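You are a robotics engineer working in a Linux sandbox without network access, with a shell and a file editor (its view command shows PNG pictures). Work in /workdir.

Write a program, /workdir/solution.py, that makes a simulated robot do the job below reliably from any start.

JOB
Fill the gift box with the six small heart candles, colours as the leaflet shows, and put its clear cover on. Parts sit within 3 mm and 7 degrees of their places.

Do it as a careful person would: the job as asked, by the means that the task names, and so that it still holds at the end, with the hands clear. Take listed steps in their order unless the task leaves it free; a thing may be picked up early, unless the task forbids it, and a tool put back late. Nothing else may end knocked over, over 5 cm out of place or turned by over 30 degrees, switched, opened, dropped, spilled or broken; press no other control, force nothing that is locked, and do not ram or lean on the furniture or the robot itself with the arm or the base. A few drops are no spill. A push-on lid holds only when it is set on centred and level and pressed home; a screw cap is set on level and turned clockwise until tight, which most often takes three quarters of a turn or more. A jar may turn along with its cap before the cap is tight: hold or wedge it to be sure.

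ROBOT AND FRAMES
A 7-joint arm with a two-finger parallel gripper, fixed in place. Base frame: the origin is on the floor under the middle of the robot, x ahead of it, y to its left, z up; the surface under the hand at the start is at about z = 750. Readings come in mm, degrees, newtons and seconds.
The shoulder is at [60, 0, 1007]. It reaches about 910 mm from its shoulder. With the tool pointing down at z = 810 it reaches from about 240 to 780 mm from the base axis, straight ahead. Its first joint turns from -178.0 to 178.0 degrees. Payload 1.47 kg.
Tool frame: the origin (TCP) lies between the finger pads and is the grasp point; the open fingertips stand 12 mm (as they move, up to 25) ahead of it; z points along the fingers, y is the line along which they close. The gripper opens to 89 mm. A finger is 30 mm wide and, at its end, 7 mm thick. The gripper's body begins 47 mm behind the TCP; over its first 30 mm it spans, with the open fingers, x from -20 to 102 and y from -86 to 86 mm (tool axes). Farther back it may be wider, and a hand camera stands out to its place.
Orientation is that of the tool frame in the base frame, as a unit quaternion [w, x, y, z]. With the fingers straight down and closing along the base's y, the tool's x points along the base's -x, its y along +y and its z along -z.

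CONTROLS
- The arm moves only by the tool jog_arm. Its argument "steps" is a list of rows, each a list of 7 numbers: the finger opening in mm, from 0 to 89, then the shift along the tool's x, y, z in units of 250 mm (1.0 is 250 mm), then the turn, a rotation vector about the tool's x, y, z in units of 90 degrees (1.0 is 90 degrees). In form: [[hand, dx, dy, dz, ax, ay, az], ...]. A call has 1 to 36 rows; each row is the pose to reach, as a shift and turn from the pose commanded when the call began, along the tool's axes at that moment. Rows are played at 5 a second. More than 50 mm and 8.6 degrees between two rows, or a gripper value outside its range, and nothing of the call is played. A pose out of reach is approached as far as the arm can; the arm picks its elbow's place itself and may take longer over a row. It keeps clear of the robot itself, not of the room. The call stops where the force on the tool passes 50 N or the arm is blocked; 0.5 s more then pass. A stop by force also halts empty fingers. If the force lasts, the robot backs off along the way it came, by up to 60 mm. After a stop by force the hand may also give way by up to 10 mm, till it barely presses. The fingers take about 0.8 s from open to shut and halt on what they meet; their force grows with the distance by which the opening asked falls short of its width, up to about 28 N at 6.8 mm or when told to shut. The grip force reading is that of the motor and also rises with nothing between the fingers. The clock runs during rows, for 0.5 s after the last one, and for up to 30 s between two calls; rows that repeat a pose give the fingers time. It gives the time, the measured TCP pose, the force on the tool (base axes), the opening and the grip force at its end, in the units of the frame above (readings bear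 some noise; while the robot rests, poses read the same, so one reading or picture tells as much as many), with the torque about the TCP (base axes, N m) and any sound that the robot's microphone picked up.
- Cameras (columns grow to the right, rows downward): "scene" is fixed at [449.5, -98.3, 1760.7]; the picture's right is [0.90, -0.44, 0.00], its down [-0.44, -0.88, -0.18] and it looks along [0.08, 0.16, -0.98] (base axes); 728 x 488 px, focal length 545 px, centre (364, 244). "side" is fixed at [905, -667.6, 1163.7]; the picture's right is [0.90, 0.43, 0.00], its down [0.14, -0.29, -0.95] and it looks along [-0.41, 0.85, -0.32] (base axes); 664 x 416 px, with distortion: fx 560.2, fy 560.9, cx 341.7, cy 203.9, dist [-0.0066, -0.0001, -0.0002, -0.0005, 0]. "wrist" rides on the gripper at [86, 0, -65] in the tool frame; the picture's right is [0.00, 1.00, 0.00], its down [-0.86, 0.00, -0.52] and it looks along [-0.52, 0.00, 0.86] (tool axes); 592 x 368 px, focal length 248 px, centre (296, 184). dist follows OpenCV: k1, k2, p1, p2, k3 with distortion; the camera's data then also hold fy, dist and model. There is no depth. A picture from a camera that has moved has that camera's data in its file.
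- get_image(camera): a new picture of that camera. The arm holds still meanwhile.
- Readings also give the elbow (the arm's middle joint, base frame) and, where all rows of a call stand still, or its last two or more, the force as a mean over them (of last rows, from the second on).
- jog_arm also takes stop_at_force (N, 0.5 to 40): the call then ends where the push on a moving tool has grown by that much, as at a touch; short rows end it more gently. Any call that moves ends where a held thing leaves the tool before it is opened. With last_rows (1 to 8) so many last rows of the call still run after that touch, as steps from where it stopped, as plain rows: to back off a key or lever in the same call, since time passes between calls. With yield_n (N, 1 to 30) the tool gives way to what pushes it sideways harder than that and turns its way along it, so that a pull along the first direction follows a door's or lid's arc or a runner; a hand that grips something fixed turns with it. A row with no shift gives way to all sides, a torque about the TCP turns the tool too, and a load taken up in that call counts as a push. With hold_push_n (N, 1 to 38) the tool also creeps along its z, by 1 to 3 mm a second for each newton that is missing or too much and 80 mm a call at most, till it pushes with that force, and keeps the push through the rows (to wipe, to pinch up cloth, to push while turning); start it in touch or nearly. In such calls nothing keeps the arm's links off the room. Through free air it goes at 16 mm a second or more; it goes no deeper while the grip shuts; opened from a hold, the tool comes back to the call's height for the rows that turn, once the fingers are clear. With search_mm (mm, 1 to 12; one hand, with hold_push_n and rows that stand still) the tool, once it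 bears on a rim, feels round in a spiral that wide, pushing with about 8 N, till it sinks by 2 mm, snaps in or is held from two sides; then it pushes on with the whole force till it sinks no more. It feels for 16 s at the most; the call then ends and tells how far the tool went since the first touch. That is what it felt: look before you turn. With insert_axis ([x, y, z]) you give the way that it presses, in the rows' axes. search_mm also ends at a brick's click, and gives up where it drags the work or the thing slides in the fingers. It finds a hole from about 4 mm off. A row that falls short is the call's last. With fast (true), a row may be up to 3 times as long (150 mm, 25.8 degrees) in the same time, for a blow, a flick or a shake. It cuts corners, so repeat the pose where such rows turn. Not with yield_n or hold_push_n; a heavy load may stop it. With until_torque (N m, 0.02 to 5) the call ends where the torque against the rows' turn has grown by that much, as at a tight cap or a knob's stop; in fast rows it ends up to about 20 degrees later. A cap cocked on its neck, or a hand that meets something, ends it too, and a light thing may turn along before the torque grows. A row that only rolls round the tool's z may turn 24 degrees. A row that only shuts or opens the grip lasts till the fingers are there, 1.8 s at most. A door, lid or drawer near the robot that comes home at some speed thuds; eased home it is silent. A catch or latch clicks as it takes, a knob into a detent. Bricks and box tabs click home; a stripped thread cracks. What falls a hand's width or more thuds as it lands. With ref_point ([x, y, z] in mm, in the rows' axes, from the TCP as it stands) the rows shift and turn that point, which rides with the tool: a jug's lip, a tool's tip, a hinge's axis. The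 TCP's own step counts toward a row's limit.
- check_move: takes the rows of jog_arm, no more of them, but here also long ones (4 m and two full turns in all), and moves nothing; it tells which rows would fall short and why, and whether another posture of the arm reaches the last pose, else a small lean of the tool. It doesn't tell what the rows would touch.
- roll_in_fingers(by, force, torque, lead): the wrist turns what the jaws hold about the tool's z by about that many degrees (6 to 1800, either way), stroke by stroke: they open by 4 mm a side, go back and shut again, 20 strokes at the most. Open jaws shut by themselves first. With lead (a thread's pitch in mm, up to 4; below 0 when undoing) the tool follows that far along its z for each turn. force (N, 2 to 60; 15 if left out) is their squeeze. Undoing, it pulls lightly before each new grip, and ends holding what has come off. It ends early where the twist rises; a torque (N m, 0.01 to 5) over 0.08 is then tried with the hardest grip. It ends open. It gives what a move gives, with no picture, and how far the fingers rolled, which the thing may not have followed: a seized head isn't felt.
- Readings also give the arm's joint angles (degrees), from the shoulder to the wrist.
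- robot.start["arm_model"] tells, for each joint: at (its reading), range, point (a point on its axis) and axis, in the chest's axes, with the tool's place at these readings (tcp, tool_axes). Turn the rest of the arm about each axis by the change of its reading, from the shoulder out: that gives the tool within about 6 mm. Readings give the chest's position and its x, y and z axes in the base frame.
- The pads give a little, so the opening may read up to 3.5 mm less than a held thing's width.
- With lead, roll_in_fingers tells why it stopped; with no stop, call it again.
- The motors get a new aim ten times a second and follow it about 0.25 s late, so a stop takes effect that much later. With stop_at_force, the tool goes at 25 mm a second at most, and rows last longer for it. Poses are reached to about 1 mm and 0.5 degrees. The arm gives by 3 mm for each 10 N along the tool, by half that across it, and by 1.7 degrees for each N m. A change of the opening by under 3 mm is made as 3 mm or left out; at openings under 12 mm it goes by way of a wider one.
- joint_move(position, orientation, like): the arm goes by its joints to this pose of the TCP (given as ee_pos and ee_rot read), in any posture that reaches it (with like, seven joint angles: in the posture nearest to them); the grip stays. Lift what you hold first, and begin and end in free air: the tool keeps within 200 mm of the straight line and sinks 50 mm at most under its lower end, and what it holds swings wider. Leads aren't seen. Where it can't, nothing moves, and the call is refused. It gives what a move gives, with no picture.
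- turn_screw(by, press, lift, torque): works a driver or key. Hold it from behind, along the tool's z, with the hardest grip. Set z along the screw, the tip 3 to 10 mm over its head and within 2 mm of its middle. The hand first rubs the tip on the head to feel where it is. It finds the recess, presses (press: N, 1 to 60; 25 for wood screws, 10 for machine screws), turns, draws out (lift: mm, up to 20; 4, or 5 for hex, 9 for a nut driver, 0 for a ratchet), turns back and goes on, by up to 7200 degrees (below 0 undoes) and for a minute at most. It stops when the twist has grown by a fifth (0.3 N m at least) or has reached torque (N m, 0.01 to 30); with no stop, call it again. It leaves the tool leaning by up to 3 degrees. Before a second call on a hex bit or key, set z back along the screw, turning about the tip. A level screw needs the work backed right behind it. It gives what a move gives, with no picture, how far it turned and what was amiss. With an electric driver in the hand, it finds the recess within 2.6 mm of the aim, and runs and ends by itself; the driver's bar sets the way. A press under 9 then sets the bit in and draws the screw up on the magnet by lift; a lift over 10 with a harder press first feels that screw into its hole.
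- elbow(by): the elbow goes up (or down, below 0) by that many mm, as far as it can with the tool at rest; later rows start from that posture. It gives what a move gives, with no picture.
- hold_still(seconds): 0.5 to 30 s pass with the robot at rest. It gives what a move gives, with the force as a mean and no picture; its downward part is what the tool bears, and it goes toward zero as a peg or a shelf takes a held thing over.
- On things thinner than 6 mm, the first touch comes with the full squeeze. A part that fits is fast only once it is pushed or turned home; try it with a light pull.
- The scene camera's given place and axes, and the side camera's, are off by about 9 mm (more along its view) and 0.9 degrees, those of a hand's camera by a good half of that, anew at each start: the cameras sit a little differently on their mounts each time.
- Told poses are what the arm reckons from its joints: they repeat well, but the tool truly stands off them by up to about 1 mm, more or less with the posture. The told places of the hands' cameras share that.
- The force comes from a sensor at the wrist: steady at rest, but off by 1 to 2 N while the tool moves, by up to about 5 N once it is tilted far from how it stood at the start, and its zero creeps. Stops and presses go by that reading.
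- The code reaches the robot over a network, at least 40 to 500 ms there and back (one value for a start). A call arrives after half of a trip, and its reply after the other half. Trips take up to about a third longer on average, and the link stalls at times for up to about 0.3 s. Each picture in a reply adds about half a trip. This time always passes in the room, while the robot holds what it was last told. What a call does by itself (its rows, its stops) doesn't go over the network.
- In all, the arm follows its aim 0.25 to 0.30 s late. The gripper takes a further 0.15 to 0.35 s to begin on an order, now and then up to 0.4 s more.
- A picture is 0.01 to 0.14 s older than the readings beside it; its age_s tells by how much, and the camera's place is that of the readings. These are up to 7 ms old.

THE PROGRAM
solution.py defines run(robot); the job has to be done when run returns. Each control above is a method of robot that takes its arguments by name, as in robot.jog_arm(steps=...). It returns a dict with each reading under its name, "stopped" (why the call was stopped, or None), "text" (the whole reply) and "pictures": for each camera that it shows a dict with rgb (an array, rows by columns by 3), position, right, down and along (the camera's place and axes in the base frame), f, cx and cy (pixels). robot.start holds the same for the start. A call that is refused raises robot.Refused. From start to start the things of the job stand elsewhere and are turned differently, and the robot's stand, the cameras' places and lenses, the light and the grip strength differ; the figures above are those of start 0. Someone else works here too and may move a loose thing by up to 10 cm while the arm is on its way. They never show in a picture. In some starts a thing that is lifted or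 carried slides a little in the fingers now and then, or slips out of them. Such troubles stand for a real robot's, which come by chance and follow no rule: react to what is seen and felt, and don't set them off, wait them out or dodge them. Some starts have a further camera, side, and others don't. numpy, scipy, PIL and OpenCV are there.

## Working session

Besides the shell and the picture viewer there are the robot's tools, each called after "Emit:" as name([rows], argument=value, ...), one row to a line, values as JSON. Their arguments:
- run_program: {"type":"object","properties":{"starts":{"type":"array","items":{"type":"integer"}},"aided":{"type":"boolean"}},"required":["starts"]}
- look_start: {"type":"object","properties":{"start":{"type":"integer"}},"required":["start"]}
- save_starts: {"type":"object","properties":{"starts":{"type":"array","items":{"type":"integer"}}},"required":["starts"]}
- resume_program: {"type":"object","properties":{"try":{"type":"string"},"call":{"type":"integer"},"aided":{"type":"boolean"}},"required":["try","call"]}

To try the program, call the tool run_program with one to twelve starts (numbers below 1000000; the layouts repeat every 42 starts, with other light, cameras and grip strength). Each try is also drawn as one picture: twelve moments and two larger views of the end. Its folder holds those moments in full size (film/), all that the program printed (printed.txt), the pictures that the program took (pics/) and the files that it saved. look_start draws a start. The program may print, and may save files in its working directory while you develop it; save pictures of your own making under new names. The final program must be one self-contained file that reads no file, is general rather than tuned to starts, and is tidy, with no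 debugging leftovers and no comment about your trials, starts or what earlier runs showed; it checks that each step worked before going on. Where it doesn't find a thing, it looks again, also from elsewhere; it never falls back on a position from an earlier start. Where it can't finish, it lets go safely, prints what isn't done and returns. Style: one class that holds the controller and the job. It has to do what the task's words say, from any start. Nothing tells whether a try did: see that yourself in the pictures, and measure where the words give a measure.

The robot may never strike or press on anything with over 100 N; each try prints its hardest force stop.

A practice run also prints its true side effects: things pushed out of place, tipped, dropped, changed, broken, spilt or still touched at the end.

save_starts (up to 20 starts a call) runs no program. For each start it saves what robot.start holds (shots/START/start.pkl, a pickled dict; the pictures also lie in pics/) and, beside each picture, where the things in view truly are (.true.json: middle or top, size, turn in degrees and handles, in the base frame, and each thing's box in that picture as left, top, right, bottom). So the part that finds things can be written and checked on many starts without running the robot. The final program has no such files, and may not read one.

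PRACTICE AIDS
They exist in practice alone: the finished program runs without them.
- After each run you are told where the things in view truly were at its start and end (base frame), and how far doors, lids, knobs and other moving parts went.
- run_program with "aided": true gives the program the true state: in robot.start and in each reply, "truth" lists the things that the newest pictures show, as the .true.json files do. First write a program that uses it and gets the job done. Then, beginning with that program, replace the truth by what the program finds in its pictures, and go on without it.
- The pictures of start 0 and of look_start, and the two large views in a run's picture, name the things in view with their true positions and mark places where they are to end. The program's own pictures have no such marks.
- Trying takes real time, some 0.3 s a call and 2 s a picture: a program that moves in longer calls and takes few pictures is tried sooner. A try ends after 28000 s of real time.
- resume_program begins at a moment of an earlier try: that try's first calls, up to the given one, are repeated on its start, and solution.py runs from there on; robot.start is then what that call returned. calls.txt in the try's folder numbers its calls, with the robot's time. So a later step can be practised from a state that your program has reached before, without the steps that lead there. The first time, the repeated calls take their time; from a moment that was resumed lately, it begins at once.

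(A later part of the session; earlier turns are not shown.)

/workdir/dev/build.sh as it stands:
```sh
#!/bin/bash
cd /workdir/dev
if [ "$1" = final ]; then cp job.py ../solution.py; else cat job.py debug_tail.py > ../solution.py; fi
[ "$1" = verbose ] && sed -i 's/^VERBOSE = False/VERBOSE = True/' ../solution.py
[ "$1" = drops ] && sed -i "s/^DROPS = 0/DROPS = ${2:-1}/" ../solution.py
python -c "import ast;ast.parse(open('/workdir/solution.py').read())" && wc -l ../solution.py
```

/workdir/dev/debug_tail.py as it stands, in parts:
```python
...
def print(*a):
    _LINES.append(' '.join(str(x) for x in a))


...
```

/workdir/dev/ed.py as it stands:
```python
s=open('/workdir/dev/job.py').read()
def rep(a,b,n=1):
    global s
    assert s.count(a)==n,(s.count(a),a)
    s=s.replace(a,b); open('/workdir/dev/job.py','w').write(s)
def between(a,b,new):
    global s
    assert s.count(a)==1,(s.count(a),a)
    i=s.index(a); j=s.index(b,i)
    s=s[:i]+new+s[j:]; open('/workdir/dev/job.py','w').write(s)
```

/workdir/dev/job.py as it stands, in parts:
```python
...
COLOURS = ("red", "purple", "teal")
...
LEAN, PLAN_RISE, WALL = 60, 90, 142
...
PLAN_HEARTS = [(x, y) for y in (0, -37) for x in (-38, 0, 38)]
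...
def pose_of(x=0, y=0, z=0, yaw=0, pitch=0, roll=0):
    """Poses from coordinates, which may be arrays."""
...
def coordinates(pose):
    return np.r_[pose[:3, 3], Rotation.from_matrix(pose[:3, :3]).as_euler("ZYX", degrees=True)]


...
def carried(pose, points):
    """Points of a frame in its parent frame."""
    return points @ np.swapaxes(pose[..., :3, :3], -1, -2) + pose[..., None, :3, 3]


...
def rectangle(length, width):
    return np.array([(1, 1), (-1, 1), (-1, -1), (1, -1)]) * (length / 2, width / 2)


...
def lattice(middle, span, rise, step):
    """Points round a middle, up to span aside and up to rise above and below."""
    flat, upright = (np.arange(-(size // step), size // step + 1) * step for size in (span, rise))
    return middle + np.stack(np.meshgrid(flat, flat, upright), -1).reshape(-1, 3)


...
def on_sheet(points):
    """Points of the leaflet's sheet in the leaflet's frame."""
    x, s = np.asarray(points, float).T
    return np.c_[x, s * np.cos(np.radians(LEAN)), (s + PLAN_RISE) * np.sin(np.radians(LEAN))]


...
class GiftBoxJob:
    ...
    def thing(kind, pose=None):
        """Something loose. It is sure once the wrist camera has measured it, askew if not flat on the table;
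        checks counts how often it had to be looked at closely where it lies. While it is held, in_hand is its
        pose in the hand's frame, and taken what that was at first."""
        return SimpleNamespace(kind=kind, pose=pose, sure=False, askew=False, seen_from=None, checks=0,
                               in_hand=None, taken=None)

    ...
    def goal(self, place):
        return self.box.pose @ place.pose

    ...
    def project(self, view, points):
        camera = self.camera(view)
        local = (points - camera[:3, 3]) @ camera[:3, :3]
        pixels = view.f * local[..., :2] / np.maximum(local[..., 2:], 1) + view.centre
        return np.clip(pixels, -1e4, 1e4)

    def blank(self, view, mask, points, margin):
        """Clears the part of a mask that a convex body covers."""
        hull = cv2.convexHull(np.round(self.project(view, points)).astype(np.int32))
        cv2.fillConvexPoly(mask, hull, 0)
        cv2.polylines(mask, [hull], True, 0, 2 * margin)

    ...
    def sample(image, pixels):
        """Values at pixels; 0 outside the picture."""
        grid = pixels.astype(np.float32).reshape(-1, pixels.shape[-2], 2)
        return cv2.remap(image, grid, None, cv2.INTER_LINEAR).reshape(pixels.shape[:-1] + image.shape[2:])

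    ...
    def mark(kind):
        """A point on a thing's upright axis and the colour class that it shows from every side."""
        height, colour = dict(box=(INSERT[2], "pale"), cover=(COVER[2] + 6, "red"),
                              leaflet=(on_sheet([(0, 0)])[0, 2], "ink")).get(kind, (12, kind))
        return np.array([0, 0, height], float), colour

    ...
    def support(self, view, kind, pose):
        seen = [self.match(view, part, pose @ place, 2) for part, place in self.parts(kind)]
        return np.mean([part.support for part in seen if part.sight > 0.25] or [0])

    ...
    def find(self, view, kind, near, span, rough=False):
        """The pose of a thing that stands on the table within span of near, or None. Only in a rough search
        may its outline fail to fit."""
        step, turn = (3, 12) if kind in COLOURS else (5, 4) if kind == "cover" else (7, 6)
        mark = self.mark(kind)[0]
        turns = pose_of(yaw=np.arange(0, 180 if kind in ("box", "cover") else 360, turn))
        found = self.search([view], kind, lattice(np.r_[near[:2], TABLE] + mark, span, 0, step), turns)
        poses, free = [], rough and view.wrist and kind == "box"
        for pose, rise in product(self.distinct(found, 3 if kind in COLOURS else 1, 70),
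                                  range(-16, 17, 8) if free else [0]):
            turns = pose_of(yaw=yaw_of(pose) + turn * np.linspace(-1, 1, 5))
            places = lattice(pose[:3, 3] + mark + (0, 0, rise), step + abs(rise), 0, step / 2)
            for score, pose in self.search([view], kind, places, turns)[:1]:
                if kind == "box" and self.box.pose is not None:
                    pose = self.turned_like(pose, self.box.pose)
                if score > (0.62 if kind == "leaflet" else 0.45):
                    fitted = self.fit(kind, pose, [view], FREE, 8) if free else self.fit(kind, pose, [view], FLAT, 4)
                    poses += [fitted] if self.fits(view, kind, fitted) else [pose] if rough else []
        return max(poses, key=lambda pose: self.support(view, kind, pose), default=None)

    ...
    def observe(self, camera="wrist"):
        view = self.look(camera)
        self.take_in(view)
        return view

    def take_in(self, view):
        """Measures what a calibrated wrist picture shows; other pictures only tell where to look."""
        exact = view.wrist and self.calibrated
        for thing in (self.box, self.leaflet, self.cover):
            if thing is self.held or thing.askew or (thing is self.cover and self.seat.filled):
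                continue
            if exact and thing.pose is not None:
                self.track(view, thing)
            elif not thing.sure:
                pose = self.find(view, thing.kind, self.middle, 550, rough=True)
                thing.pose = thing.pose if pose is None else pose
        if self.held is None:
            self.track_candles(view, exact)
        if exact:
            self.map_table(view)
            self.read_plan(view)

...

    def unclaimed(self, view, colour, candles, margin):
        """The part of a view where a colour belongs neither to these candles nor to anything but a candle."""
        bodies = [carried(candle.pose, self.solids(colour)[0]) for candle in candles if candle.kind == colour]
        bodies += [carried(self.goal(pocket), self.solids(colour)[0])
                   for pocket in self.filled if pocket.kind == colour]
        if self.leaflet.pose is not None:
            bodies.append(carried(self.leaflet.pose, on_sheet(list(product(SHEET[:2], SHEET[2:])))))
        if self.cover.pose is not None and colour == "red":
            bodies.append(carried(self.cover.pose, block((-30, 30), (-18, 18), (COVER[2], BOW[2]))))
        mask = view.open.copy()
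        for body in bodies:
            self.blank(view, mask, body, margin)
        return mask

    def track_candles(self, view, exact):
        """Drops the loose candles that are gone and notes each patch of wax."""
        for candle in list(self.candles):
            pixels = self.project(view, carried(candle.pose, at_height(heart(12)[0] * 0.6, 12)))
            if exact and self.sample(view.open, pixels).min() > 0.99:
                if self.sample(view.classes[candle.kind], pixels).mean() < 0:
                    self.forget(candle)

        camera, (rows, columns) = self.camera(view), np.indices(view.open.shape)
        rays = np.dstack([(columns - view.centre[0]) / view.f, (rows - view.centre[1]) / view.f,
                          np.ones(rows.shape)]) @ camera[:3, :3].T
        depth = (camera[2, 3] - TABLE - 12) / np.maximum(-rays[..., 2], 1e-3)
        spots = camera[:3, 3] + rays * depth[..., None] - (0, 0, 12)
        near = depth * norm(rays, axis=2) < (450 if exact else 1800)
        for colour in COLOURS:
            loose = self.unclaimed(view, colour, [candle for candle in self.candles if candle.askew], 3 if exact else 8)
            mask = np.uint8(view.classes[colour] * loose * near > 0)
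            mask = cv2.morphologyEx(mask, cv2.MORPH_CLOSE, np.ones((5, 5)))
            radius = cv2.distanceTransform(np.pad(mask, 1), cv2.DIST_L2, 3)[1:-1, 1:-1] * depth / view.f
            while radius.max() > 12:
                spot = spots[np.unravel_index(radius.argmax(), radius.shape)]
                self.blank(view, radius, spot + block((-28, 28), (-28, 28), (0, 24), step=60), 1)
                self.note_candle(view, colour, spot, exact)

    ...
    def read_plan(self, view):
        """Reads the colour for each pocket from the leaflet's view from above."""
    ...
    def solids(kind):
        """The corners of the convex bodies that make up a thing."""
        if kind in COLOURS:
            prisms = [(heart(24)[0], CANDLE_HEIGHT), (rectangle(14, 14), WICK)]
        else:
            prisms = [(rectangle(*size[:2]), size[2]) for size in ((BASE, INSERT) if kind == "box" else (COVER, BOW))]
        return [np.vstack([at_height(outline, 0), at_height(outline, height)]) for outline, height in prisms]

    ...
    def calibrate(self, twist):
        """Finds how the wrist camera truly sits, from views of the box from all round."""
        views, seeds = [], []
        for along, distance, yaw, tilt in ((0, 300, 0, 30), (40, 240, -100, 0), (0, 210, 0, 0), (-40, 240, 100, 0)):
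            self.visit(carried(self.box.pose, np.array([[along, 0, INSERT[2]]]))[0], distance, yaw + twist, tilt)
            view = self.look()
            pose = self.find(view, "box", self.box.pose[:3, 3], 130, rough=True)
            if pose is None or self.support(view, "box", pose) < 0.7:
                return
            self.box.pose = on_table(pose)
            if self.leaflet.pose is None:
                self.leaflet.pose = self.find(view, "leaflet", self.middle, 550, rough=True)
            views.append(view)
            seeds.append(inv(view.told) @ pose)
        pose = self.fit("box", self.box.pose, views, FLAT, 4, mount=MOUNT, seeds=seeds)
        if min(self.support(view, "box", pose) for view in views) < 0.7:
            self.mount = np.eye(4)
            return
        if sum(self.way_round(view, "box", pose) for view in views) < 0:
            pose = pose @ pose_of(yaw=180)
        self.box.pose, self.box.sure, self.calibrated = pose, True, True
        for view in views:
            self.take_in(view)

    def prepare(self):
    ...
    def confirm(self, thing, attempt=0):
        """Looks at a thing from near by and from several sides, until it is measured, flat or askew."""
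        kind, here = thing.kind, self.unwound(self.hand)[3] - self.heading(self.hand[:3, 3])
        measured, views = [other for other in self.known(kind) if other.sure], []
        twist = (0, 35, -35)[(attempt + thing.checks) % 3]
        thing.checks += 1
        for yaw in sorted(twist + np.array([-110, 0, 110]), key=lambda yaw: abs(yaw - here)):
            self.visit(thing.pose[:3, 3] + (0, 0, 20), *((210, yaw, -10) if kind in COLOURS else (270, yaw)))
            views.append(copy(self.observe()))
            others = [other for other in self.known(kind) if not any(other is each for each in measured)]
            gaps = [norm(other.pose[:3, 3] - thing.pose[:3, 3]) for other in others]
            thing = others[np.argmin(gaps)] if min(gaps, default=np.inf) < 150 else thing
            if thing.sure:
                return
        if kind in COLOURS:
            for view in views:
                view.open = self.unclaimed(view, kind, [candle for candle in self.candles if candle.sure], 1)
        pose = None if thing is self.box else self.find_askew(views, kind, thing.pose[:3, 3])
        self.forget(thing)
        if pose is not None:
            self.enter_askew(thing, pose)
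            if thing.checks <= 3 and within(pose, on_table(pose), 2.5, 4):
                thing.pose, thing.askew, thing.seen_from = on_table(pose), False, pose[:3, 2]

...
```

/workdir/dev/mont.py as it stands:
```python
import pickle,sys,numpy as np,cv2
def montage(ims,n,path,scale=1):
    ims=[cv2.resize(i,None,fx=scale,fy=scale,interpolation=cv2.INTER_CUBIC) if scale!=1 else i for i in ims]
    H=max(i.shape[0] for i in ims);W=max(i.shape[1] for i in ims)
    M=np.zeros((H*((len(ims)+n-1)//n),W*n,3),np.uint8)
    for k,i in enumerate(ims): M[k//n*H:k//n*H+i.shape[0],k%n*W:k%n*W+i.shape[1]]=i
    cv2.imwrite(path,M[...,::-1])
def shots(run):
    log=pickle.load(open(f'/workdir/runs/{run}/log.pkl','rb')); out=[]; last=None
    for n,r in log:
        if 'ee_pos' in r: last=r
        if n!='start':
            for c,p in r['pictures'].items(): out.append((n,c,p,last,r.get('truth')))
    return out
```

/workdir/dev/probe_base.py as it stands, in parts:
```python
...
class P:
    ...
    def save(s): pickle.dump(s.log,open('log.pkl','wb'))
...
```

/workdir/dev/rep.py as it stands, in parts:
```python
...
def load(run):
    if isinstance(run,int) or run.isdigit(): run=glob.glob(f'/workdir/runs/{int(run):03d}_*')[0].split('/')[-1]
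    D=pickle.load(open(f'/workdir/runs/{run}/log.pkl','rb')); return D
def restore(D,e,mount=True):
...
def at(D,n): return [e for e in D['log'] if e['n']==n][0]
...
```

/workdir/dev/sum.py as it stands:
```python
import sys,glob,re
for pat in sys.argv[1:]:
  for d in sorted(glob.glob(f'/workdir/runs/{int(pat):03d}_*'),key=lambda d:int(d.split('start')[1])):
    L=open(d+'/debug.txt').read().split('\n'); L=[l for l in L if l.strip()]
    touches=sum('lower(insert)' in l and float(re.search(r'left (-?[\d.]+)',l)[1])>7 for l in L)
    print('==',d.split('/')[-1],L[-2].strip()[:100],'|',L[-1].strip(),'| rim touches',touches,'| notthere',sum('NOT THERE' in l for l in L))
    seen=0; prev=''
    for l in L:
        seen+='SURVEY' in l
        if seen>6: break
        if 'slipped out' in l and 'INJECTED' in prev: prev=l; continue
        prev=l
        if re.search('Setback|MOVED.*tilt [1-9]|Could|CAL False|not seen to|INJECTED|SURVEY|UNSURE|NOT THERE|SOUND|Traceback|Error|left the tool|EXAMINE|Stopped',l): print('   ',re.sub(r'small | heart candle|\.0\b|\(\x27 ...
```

```bash
cd /workdir/dev && python sum.py 26; cat ../runs/026_start111/debug.txt | cut -c1-250
```

```text
== 026_start27 The box is filled and its cover is on. | calls 182 clock 291.7 cpu 18 | rim touches 1 | notthere 0
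    EXAMINE [64, 66, 68]   err[-0.4 -1.   0.4] yaw-1.1 tilt0', 'lean 1', [0.84, 0.87, 0.94]) 2.4s
    [94] jog_arm n=20 t=159.3 pos=[410, 143.2, 816] w=31.3 F=[-0.1, 0.4, -0.1] q=[32, 4, -8, 138, -5, 47, -21] stopped in row 6: the held thing left the t
    Setback with the teal candle: it slipped out of the fingers
== 026_start60 The box is filled and its cover is on. | calls 220 clock 428.9 cpu 24 | rim touches 2 | notthere 1
    [101] jog_arm n=16 t=186.2 pos=[603.2, 182.8, 842.1] w=31.2 F=[-0.2, 0.1, -0.3] q=[17, 27, 2, 101, -1, 51, 19] stopped in row 8: the held thing left t
    Setback with the red candle: it slipped out of the fingers
    [106] MOVED red [565, 264, 762] 153 tilt 180
    [111] NOT THERE
    [125] MOVED red [533, 272, 768] -28 tilt 90
    EXAMINE [127, 129, 132]   err[-0.8 -1.3  0.1] yaw1.5 tilt90', 'lean 88', [0.8, 0.78, 0.69]) 2.3s
== 026_start61 The box is filled and its cover is on. | calls 231 clock 370.6 cpu 26 | rim touches 0 | notthere 0
    [65] jog_arm n=11 t=109.6 pos=[687.2, 119.1, 833.4] w=30.4 F=[0.2, 0.1, 0] q=[16, 36, -9, 92, 15, 45, -46] stopped in row 7: the held thing left the t
    Setback with the teal candle: it slipped out of the fingers
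    EXAMINE [70, 72, 75]   err[-1.   0.3 -0.6] yaw0.3 tilt0', 'lean 4', [0.83, 0.77, 0.87]) 2.5s
    [99] jog_arm n=3 t=168.6 pos=[552.4, 76.4, 812.3] w=31.3 F=[0.4, -0.4, -0.2] q=[20, 15, -12, 129, 18, 29, -48] stopped in row 3: the held thing left t
    Setback with the teal candle: it slipped out of the fingers
    [169] jog_arm n=17 t=274.8 pos=[619.3, 256, 828] w=30.4 F=[0.2, 0, -0.1] q=[27, 34, 2, 94, -20, 50, -90] stopped in row 6: the held thing left the too
    Setback with the purple candle: it slipped out of the fingers
== 026_start66 The box is filled and its cover is on. | calls 194 clock 315.3 cpu 22 | rim touches 0 | notthere 2
    [39] NOT THERE
    [39] SURVEY
    [119] NOT THERE
    EXAMINE [134, 136, 138]   err[-1.1  0.8  0.5] yaw0.1 tilt90', 'lean 90', [0.8, 0.9, 0.93]) 2.4s
== 026_start69 The box is filled and its cover is on. | calls 158 clock 241.6 cpu 17 | rim touches 1 | notthere 0
    EXAMINE [135, 137, 139]   err[ 0.6  1.2 -0.1] yaw-0.4 tilt0', 'lean 1', [0.82, 0.84, 0.83]) 1.4s
== 026_start111 Not done: 6 of the candles, and the cover. | calls 24 clock 46.6 cpu 6 | rim touches 0 | notthere 0
    Stopped: the leaflet could not be read
survey
  [1] joint_move n=0 t=3.5 pos=[281.0, -245.8, 1020.0] w=88.9 F=[0.3, 0.2, 0.1] q=[-47, -29, -1, 135, 0, 74, 0] 
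  [3] joint_move n=0 t=8.6 pos=[519.5, 139.0, 1019.5] w=88.9 F=[0.0, -0.2, 0.3] q=[11, 0, 6, 108, 0, 72, 0] 
CAL True [-3.14, 3.15, -4.75, -0.11, 0.16, 0.11] box[ 636.    42.6    0.  -151.3    0.     0. ] err[ 1.  -0.4  0.5] yaw-0.3 tilt0 leaflet True [921.   44.6 750.  -44.6   0.    0. ]
    False cover[896.1  27.7   0.   54.    0.    0. ] err[ 93.1 112.7   0. ] yaw-172.0 tilt0
    False red[646.  355.7   0.   92.3   0.    0. ] err[ 1.  -3.3  0. ] yaw0.3 tilt0
    True red[ 457.   108.7    0.  -179.7    0.     0. ] err[ 2.  -1.3  0. ] yaw-0.7 tilt0
    False purple[579.3 417.8   0.  130.5   0.    0. ] err[-2.7  3.8  0. ] yaw-3.5 tilt0
    True purple[523.1 192.8   0.  175.2   0.    0. ] err[ 2.1 -1.2  0. ] yaw0.2 tilt0
    False teal[333.2 146.4   0.  -13.5   0.    0. ] err[ 0.2 -0.6  0. ] yaw-3.5 tilt0
    False teal[539.4 305.1   0.  -56.    0.    0. ] err[ 2.4 -1.9  0. ] yaw-3.0 tilt0
Stopped: the leaflet could not be read
  [23] lower() left -0.1 [0. 0.]
Not done: 6 of the candles, and the cover.
calls 24 clock 46.6 cpu 6
```

View /workdir/runs/026_start111/film.png

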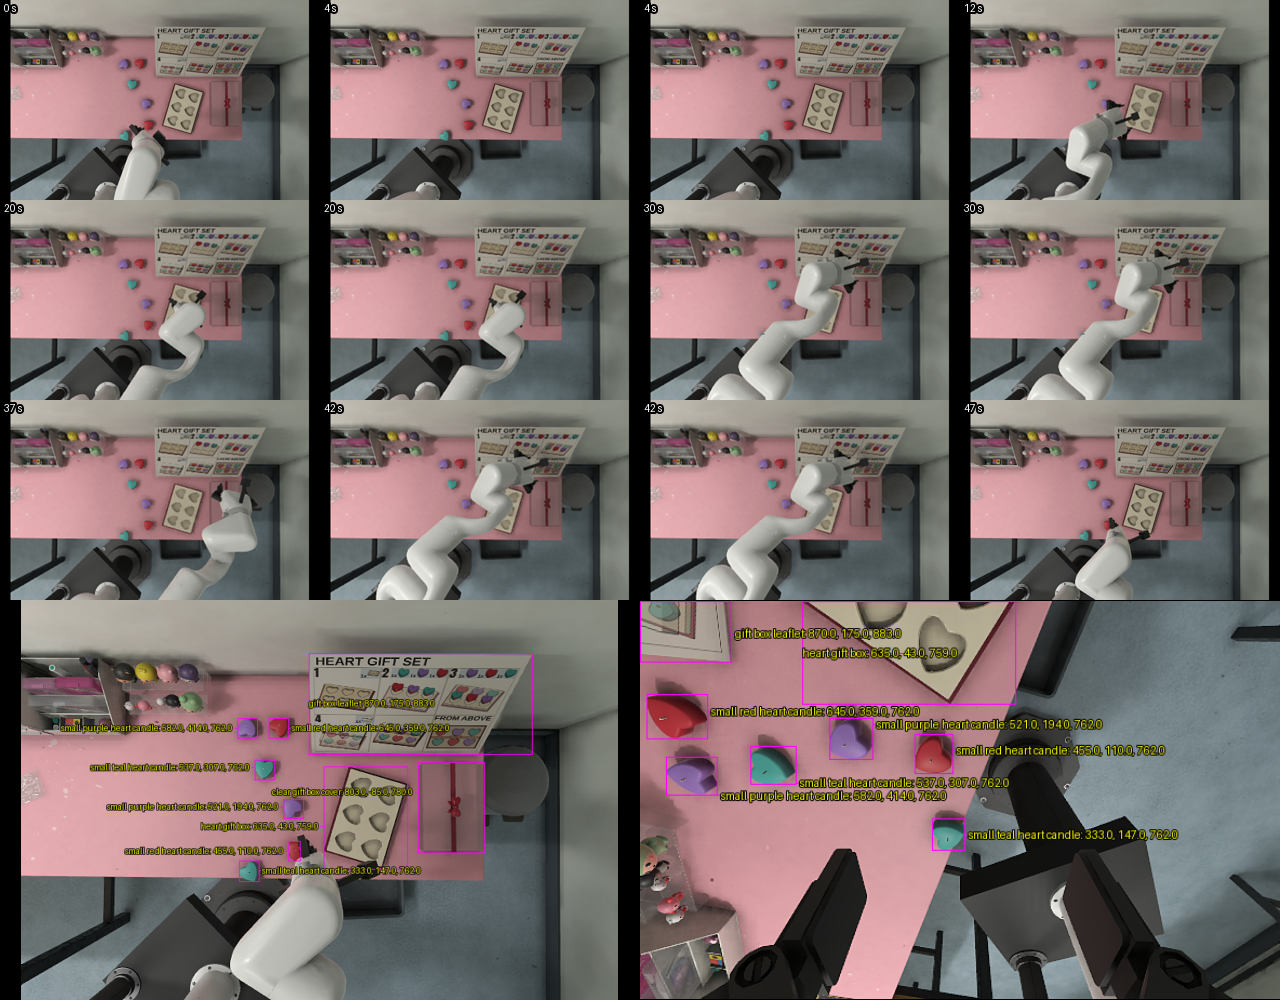

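```bash
cd /workdir/dev && cat > t31.py <<'E'
from rep import *
from PIL import Image
D=load('026_start111'); ims=[]
for e in D['log'][1:]:
    J,v=restore(D,e); J2,_=restore(D,D['log'][-1]); J.mount=J2.mount
    if not J.calibrated: J.leaflet.pose=J2.leaflet.pose
    spots = np.array([on_sheet(rectangle(7, 7) + middle) for middle in PLAN_HEARTS])
    px=J.project(v,carried(J.leaflet.pose,spots)); sc=np.array([J.sample(ink*v.open,px).mean(1) for ink in v.inks])
    print(e['n'],J.leaflet.sure,coordinates(J.leaflet.pose),sc.max(0).round(2).tolist(),sc.argmax(0), J.support(v,'leaflet',J.leaflet.pose))
    c=J.sample(v.image,px).mean(1); print('   ',np.round(np.log(c[:,0]/c[:,1]),2).tolist(),np.round(np.log(c[:,2]/c[:,1]),2).tolist(),c.max(1))
    im=v.rgb.copy()
    for p in px.reshape(-1,2): cv2.circle(im,tuple(np.int32(np.round(p))),1,(255,255,0),-1)
    ims.append(im)
Image.fromarray(np.vstack([np.hstack(ims[i:i+2]) for i in range(0,len(ims),2)])).save('v/a.png')
E
OMP_NUM_THREADS=1 python t31.py
```

```text
5 False [919.3  47.7 750.  -45.1   0.    0. ] [0.0, 0.0, 0.0, 0.0, 0.0, 0.0] [0 0 0 0 0 0] 0.0
    [nan, nan, nan, nan, nan, nan] [nan, nan, nan, nan, nan, nan] [0. 0. 0. 0. 0. 0.]
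7 False [919.3  47.7 750.  -45.1   0.    0. ] [0.0, -0.25, 0.0, 0.0, 0.0, -0.25] [0 1 0 2 0 0] 0.2965608635846335
    [0.4399999976158142, 0.11999999731779099, nan, -0.17000000178813934, 0.4399999976158142, 0.07000000029802322] [-0.09000000357627869, 0.009999999776482582, nan, -0.12999999523162842, -0.07999999821186066, -0.1599999964237213] [103.5  67.    0.   92.4 102.2  23.2]
9 False [919.3  47.7 750.  -45.1   0.    0. ] [0.0, 0.0, 0.0, 0.0, 0.0, 0.0] [0 0 0 0 0 0] 0.0
    [nan, nan, nan, nan, nan, nan] [nan, nan, nan, nan, nan, nan] [0. 0. 0. 0. 0. 0.]
11 False [919.3  47.7 750.  -45.1   0.    0. ] [0.0, 0.0, 0.0, 0.0, 0.0, -0.0] [0 0 0 2 0 1] 0.4478559469543836
    [nan, nan, nan, -0.10000000149011612, 0.36000001430511475, 0.12999999523162842] [nan, nan, nan, -0.12999999523162842, -0.10999999940395355, 0.03999999910593033] [  0.    0.    0.   57.2 120.5 106.6]
14 True [921.   44.6 750.  -44.6   0.    0. ] [0.5, 0.5099999904632568, 0.6200000047683716, 0.46000000834465027, 0.5, 0.4000000059604645] [0 1 2 2 0 1] 0.4609378914387362
    [0.6200000047683716, 0.17000000178813934, -0.3199999928474426, -0.25999999046325684, 0.6200000047683716, 0.18000000715255737] [-0.05999999865889549, 0.17000000178813934, -0.12999999523162842, -0.11999999731779099, -0.05000000074505806, 0.1599999964237213] [103.7  83.   79.   94.2  97.4  78.2]
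16 True [917.4  48.1 750.  -45.3   0.    0. ] [-0.009999999776482582, -0.05000000074505806, -0.0, -0.25999999046325684, -0.11999999731779099, -0.11999999731779099] [0 1 2 2 0 1] 0.6017170109019392
    [0.3100000023841858, 0.11999999731779099, -0.10999999940395355, -0.05999999865889549, 0.3100000023841858, 0.12999999523162842] [-0.12999999523162842, -0.009999999776482582, -0.15000000596046448, -0.15000000596046448, -0.12999999523162842, -0.009999999776482582] [123.3 107.1  93.2 111.1 112.9  96.7]
18 True [918.3  48.  750.  -45.2   0.    0. ] [0.0, 0.0, 0.0, -0.10000000149011612, 0.0, 0.0] [0 1 2 2 0 1] 0.6454637149416891
    [0.3199999928474426, 0.11999999731779099, -0.11999999731779099, -0.07999999821186066, 0.33000001311302185, 0.12999999523162842] [-0.11999999731779099, 0.019999999552965164, -0.12999999523162842, -0.12999999523162842, -0.11999999731779099, 0.019999999552965164] [127.1 117.  111.7 112.1 121.2 110.8]
20 True [919.3  47.7 750.  -45.1   0.    0. ] [0.0, 0.0, 0.0, 0.0, 0.0, 0.0] [0 1 2 2 0 1] 0.5987903972042543
    [0.3799999952316284, 0.12999999523162842, -0.15000000596046448, -0.11999999731779099, 0.3700000047683716, 0.12999999523162842] [-0.10000000149011612, 0.029999999329447746, -0.15000000596046448, -0.12999999523162842, -0.10999999940395355, 0.029999999329447746] [116.4  98.1  89.5 106.2 109.   92.4]/workdir/dev/t31.py:10: RuntimeWarning: invalid value encountered in divide
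  c=J.sample(v.image,px).mean(1); print('   ',np.round(np.log(c[:,0]/c[:,1]),2).tolist(),np.round(np.log(c[:,2]/c[:,1]),2).tolist(),c.max(1))
```

View /workdir/dev/v/a.png

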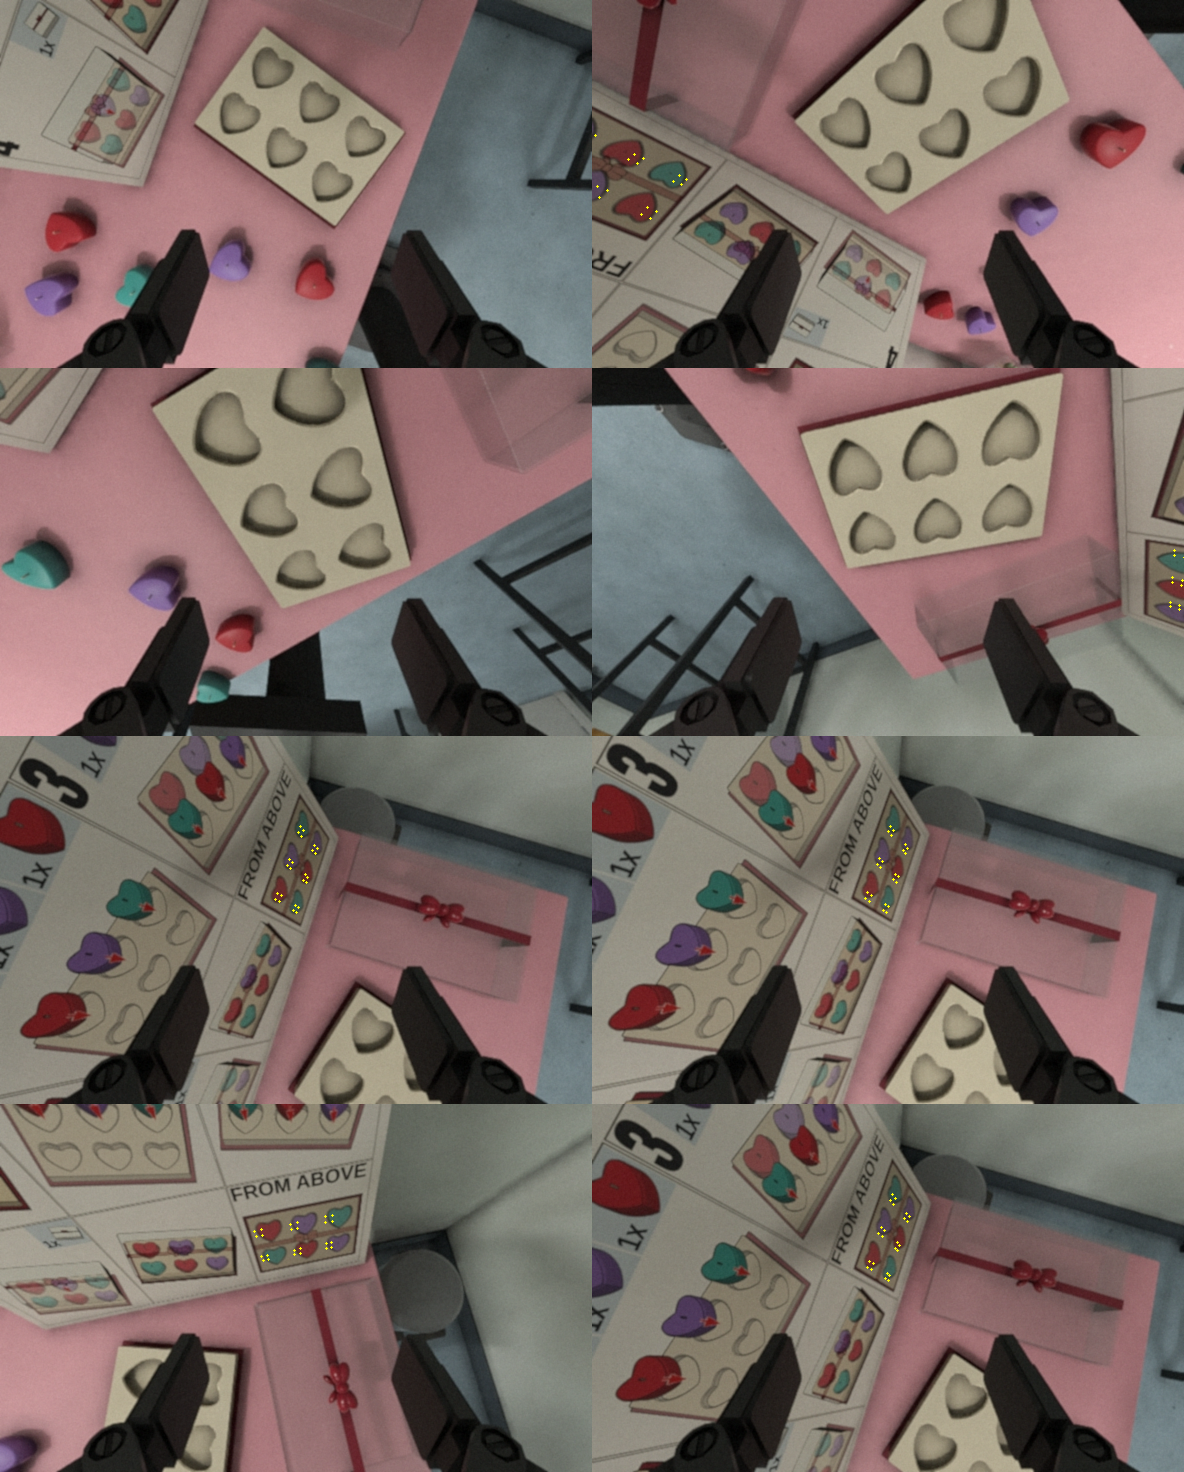

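```bash
cd /workdir/dev && cat > e2.py <<'E'
from ed import *
rep('''        spots = np.array([on_sheet(rectangle(7, 7) + middle) for middle in PLAN_HEARTS])
        pixels = self.project(view, carried(self.leaflet.pose, spots))
        scores = np.array([self.sample(ink * view.open, pixels).mean(1) for ink in view.inks])
        if scores.max(0).min() > 0.4:
            plan = [COLOURS[k] for k in scores.argmax(0)]
''','''        spots = np.array([on_sheet(rectangle(9, 9) + middle) for middle in PLAN_HEARTS])
        shifts = on_sheet(lattice(np.array([0, -PLAN_RISE, 0]), 14, 0, 2)[:, :2])
        pixels = self.project(view, carried(self.leaflet.pose, spots + shifts[:, None, None]))
        scores = np.stack([self.sample(ink * view.open, pixels).mean(2) for ink in view.inks], -1)
        scores = scores[scores.max(2).min(1).argmax()]
        if scores.max(1).min() > 0.4:
            plan = [COLOURS[k] for k in scores.argmax(1)]
''')
rep('''                pose = self.find(view, thing.kind, self.middle, 550, rough=True)
                thing.pose = thing.pose if pose is None else pose
''','''                part = self.without(view, "cover", [], 0) if thing is self.cover else view
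                pose = self.find(part, thing.kind, self.middle, 550, rough=True)
                thing.pose = thing.pose if pose is None else pose
''')
rep('''    def unclaimed(self, view, colour, candles, margin):
        """The part of a view where a colour belongs neither to these candles nor to anything but a candle."""
        bodies = [carried(candle.pose, self.solids(colour)[0]) for candle in candles if candle.kind == colour]
        bodies += [carried(self.goal(pocket), self.solids(colour)[0])
                   for pocket in self.filled if pocket.kind == colour]
''','''    def without(self, view, kind, candles, margin):
        """A view in which to seek a loose part: the leaflet's pictures are masked, as are these candles, the
        seated ones and the bow where they share its colour."""
        bodies = [carried(candle.pose, self.solids(kind)[0]) for candle in candles if candle.kind == kind]
        bodies += [carried(self.goal(pocket), self.solids(kind)[0]) for pocket in self.filled if pocket.kind == kind]
''')
rep('''        if self.cover.pose is not None and colour == "red":
''','''        if self.cover.pose is not None and kind == "red":
''')
rep('''        mask = view.open.copy()
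        for body in bodies:
            self.blank(view, mask, body, margin)
        return mask
''','''        view = copy(view)
        view.open = view.open.copy()
        for body in bodies:
            self.blank(view, view.open, body, margin)
        return view
''')
rep('''            loose = self.unclaimed(view, colour, [candle for candle in self.candles if candle.askew], 3 if exact else 8)
            mask = np.uint8(view.classes[colour] * loose * near > 0)
''','''            loose = self.without(view, colour, [candle for candle in self.candles if candle.askew], 3 if exact else 8)
            mask = np.uint8(view.classes[colour] * loose.open * near > 0)
''')
rep('''            views.append(copy(self.observe()))
''','''            views.append(self.observe())
''')
rep('''            for view in views:
                view.open = self.unclaimed(view, kind, [candle for candle in self.candles if candle.sure], 1)
''','''            views = [self.without(view, kind, [candle for candle in self.candles if candle.sure], 1) for view in views]
''')
E
python e2.py; grep -n "unclaimed" job.py; cat > t32.py <<'E'
from rep import *
from multiprocessing import Pool
import job; job.print=lambda *a:None
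def one(r):
    D=load(r); out=[r]
    if 'things' not in D['log'][0] or len(D['log'][0]['things'][0])!=4: return out
    J,v=restore(D,D['log'][0]); J.take_in(v)
    t=[t for e in D['log'][:8] for t in e['truth'] if 'cover' in t['name']]
    old=D['log'][1]['things'][1][1]
    f=lambda p: None if p is None else int(norm(p[:2,3]-t[0]['centre'][:2]))
    out+=['cover old',f(old),'new',f(J.cover.pose),'leaflet',J.leaflet.pose is not None]
    plan=D['log'][-1]['plan']; res=''
    Jl,_=restore(D,D['log'][-1])
    for e in D['log'][1:]:
        if not e['wrist']: continue
        J,v=restore(D,e)
        if not J.calibrated: J.mount=Jl.mount; J.leaflet.pose=Jl.leaflet.pose
        if J.leaflet.pose is None: continue
        J.leaflet.sure=True; J.pockets=[]; J.read_plan(v)
        res+='.' if not J.pockets else 'o' if [p.kind for p in J.pockets]==(plan or ['red','purple','teal','teal','red','purple']) else 'X'
    return out+[res]
if __name__=='__main__':
    R=[d.split('/')[-1] for d in sorted(glob.glob('/workdir/runs/02[12346]_*'))]
    with Pool(2) as P:
        for o in P.map(one,R): print(*o)
E
OMP_NUM_THREADS=1 timeout 570 python t32.py
```

```text
021_start13 cover old 7 new 7 leaflet True .........................................
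021_start16 cover old 21 new 21 leaflet True ............................................................
021_start17 cover old 3 new 3 leaflet True ..........................................................
021_start18 cover old 11 new 11 leaflet True ................................................
021_start19 cover old 7 new 7 leaflet True ....................................................................
021_start20 cover old 16 new 16 leaflet True ...................................................
021_start21 cover old 22 new 22 leaflet True ..............................................................
021_start22 cover old 15 new 15 leaflet True ...............................................
022_start13 cover old 7 new 7 leaflet True ...........................................
022_start18 cover old 11 new 11 leaflet True ...............................................
022_start19 cover old 7 new 7 leaflet True ....................................................
022_start23 cover old 0 new 0 leaflet True .....................................................
022_start24 cover old 8 new 8 leaflet True ...........................................................
022_start25 cover old 26 new 26 leaflet True ................................................
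023_start1 cover old 19 new 19 leaflet True ....................................................
023_start12 cover old 17 new 17 leaflet True .................................................
023_start14 cover old 3 new 3 leaflet True ...................................................
023_start26 cover old 23 new 23 leaflet True .............................................................................................................................................................................................................................................................................................................................................
023_start27 cover old 11 new 11 leaflet True ....X...........................................................................................................................................
023_start28 cover old 24 new 24 leaflet True ...............................................
023_start29 cover old 34 new 34 leaflet True .............................................
023_start55 cover old 12 new 12 leaflet True .............................................
023_start58 cover old 9 new 9 leaflet True ..........................................................................
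023_start63 cover old 23 new 23 leaflet True ...............................................o...................
023_start8 cover old 14 new 14 leaflet True ..................................................
023_start9 cover old 8 new 8 leaflet True ............................................
024_start25 cover old 26 new 26 leaflet True ................................................
024_start26 cover old 23 new 23 leaflet True ...........................................................
024_start27 cover old 11 new 11 leaflet True ....XX.................................................
024_start29 cover old 34 new 34 leaflet True ............................................................
024_start44 cover old 8 new 8 leaflet True ..................................................................................
024_start46 cover old 10 new 10 leaflet True .................................................
024_start47 cover old 15 new 15 leaflet True ....................................................
024_start58 cover old 9 new 9 leaflet True .........................................................
024_start63 cover old 23 new 23 leaflet True ..................................................................
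024_start68 cover old 13 new 13 leaflet True ................................................
024_start69 cover old 18 new 18 leaflet True .......................................................
024_start9 cover old 8 new 8 leaflet True ................................................
026_start111 cover old 6 new 6 leaflet True ........
026_start27 cover old 11 new 11 leaflet True ....X...................................................
026_start60 cover old 15 new 15 leaflet True .................................................................
026_start61 cover old 11 new 11 leaflet True ......................................................................
026_start66 cover old 5 new 5 leaflet True ............................................................
026_start69 cover old 18 new 18 leaflet True ..................................................
```

```bash
cd /workdir/dev && cat > e3.py <<'E'
from ed import *
rep('''        spots = np.array([on_sheet(rectangle(9, 9) + middle) for middle in PLAN_HEARTS])
        shifts = on_sheet(lattice(np.array([0, -PLAN_RISE, 0]), 14, 0, 2)[:, :2])
        pixels = self.project(view, carried(self.leaflet.pose, spots + shifts[:, None, None]))
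''','''        spots = lattice(np.zeros(3), 14, 0, 2)[:, None, None, :2] + np.array(PLAN_HEARTS)[:, None] + rectangle(9, 9)
        pixels = self.project(view, carried(self.leaflet.pose, on_sheet(spots.reshape(-1, 2)))).reshape(spots.shape)
''')
rep('''                part = self.without(view, "cover", [], 0) if thing is self.cover else view
                pose = self.find(part, thing.kind, self.middle, 550, rough=True)
''','''                pose = self.find(view, thing.kind, self.middle, 550, rough=True)
''')
rep('''        mark = self.mark(kind)[0]
        turns = pose_of(yaw=np.arange(0, 180 if''','''        mark, view = self.mark(kind)[0], self.without(view, kind, [], 0) if kind == "cover" else view
        turns = pose_of(yaw=np.arange(0, 180 if''')
E
python e3.py; OMP_NUM_THREADS=1 timeout 570 python t32.py | cut -c1-150; cat > t8.py <<'E'
from rep import *
D=load('026_start111'); J,v=restore(D,at(D,11)); J.mount=at(D,14)['mount']; J.calibrated=True; J.box.pose=at(D,14)['things'][0][1]; J.box.sure=True; J.table*=0
for n in (5,7,9,11):
    J.state=at(D,n)['state']; v=restore(D,at(D,n))[1]; J.take_in(v); print(n,coordinates(J.cover.pose),J.cover.sure,coordinates(J.leaflet.pose),J.leaflet.sure)
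E
python t8.py
```

```text
021_start13 cover old 7 new 7 leaflet True ...o.....................................
021_start16 cover old 21 new 21 leaflet True ....o.......................................................
021_start17 cover old 3 new 3 leaflet True ....o.....................................................
021_start18 cover old 11 new 11 leaflet True ...o............................................
021_start19 cover old 7 new 7 leaflet True ....o...............................................................
021_start20 cover old 16 new 16 leaflet True ....o..............................................
021_start21 cover old 22 new 22 leaflet True ..............................................................
021_start22 cover old 15 new 15 leaflet True ...o...........................................
022_start13 cover old 7 new 7 leaflet True ...o.......................................
022_start18 cover old 11 new 11 leaflet True ...o...........................................
022_start19 cover old 7 new 7 leaflet True ....o...............................................
022_start23 cover old 0 new 0 leaflet True ....o................................................
022_start24 cover old 8 new 8 leaflet True ....o..........................................o.o.........
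022_start25 cover old 26 new 26 leaflet True ................................................
023_start1 cover old 19 new 19 leaflet True o...o...............................................
023_start12 cover old 17 new 17 leaflet True .......................................o.........
023_start14 cover old 3 new 3 leaflet True ....o..............................................
023_start26 cover old 23 new 23 leaflet True ...o....................................................oo.........................o...o..o....o..o...o..
023_start27 cover old 11 new 11 leaflet True ....o...................................o..o..o..o..o..o..o..o..o..o..o..o..o..o..o..o.........oo..o..o..
023_start28 cover old 24 new 24 leaflet True ...o...........................................
023_start29 cover old 34 new 34 leaflet True .............................................
023_start55 cover old 12 new 12 leaflet True ...oo........................................
023_start58 cover old 9 new 9 leaflet True ....o...................o.....................................o...........
023_start63 cover old 23 new 23 leaflet True .................................o.............o...................
023_start8 cover old 14 new 14 leaflet True ...o......................................oo......
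023_start9 cover old 8 new 8 leaflet True ...o........................................
024_start25 cover old 26 new 26 leaflet True ................................................
024_start26 cover old 23 new 23 leaflet True ...o........................................oo.............
024_start27 cover old 11 new 11 leaflet True ....oo..........................................o...o.o
024_start29 cover old 34 new 34 leaflet True ............................................................
024_start44 cover old 8 new 8 leaflet True ...oo....................................o..................................o.....
024_start46 cover old 10 new 10 leaflet True ....o.....................................o......
024_start47 cover old 15 new 15 leaflet True ........................................o...........
024_start58 cover old 9 new 9 leaflet True ....o....................................................
024_start63 cover old 23 new 23 leaflet True ............o.............o.......................................
024_start68 cover old 13 new 13 leaflet True ...o.................................o..........
024_start69 cover old 18 new 18 leaflet True .......................................................
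024_start9 cover old 8 new 8 leaflet True ...o............................................
026_start111 cover old 6 new 6 leaflet True ....oooo
026_start27 cover old 11 new 11 leaflet True ....o................................................o.o
026_start60 cover old 15 new 15 leaflet True ...o.............................................................
026_start61 cover old 11 new 11 leaflet True ....o.................o...............................................
026_start66 cover old 5 new 5 leaflet True ....o.......................................................
026_start69 cover old 18 new 18 leaflet True ............................................o..o.o
5 [796.1 -84.8 750.   45.5   0.    0. ] False [919.8  39.9 750.  -45.5   0.    0. ] False
7 [796.1 -84.8 750.   45.5   0.    0. ] False [921.   44.6 750.  -44.6   0.    0. ] True
9 [796.1 -84.8 750.   45.5   0.    0. ] False [921.   44.6 750.  -44.6   0.    0. ] True
11 [796.1 -84.8 750.   45.5   0.    0. ] False [921.   44.6 750.  -44.6   0.    0. ] True
```

```bash
cd /workdir/dev && cat > t32.py <<'E'
from rep import *
from multiprocessing import Pool
import job; job.print=lambda *a:None
def one(r):
    D=load(r); out=[r]; log=D['log']
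    k=[i for i,e in enumerate(log) if not np.allclose(e['mount'],np.eye(4))][0]
    res=''
    for i in range(k-4,min(k+3,len(log))):
        e=log[i]
        if not e['wrist']: continue
        J,v=restore(D,e); Jl,_=restore(D,log[max(k,min(i+1,len(log)-1))]); J.mount=Jl.mount; J.leaflet.pose=Jl.leaflet.pose
        J.leaflet.sure=True; J.pockets=[]; J.read_plan(v)
        spots = lattice(np.zeros(3), 14, 0, 2)[:, None, None, :2] + np.array(PLAN_HEARTS)[:, None] + rectangle(9, 9)
        pixels = J.project(v, carried(J.leaflet.pose, on_sheet(spots.reshape(-1, 2)))).reshape(spots.shape)
        sc = np.stack([J.sample(ink * v.open, pixels).mean(2) for ink in v.inks], -1).max(2).min(1)
        res+='.' if not J.pockets else ('o' if [p.kind for p in J.pockets]==(log[-1]['plan'] or ['red','purple','teal','teal','red','purple']) else 'X')+'(%.2f n%d)'%(sc.max(),(sc>.4).sum())
    return out+[res]
if __name__=='__main__':
    R=[d.split('/')[-1] for d in sorted(glob.glob('/workdir/runs/02[12346]_*'))]
    with Pool(2) as P:
        for o in P.map(one,R): print(*o)
E
OMP_NUM_THREADS=1 timeout 570 python t32.py
```

```text
021_start13 ...o(0.50 n11)...
021_start16 ....o(1.00 n39)..
021_start17 ....o(1.00 n38)..
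021_start18 ...o(1.00 n25)...
021_start19 ....o(1.00 n35)..
021_start20 ....o(1.00 n32)..
021_start21 ....o(1.00 n29)..
021_start22 ...o(1.00 n32)...
022_start13 ...o(0.75 n21)...
022_start18 ...o(1.00 n25)...
022_start19 ....o(1.00 n35)..
022_start23 ....o(1.00 n39)..
022_start24 ....o(1.00 n36)..
022_start25 ....o(0.99 n23)..
023_start1 o(0.50 n13)...o(1.00 n42)..
023_start12 ....o(1.00 n42)..
023_start14 ....o(1.00 n37)..
023_start26 ...o(1.00 n37)...
023_start27 ....o(1.00 n31)..
023_start28 ....o(1.00 n27)..
023_start29 ....o(1.00 n36)..
023_start55 ...o(0.76 n16)o(1.00 n35)..
023_start58 ....o(1.00 n37)..
023_start63 ....o(1.00 n34)..
023_start8 ...o(1.00 n37)...
023_start9 ...o(1.00 n32)...
024_start25 ....o(0.99 n26)..
024_start26 ...o(1.00 n37)...
024_start27 ....o(1.00 n19)o(1.00 n29)
024_start29 ....o(1.00 n36)..
024_start44 ...o(0.75 n15)o(1.00 n39)..
024_start46 ....o(1.00 n29)..
024_start47 ....o(1.00 n35)..
024_start58 ....o(1.00 n38)..
024_start63 ....o(1.00 n35)..
024_start68 ...o(1.00 n39)...
024_start69 ....o(1.00 n39)..
024_start9 ...o(1.00 n33)...
026_start111 ....o(1.00 n20)o(1.00 n24)o(1.00 n28)
026_start27 ....o(1.00 n29)..
026_start60 ...o(1.00 n25)...
026_start61 ....o(1.00 n40)..
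026_start66 ....o(1.00 n36)..
026_start69 ....o(1.00 n41)..
```

```bash
cd /workdir/dev && python - <<'E'
from ed import *
rep("if scores.max(1).min() > 0.4:","if scores.max(1).min() > 0.7:")
E
./build.sh
```

```text
1573 ../solution.py
```

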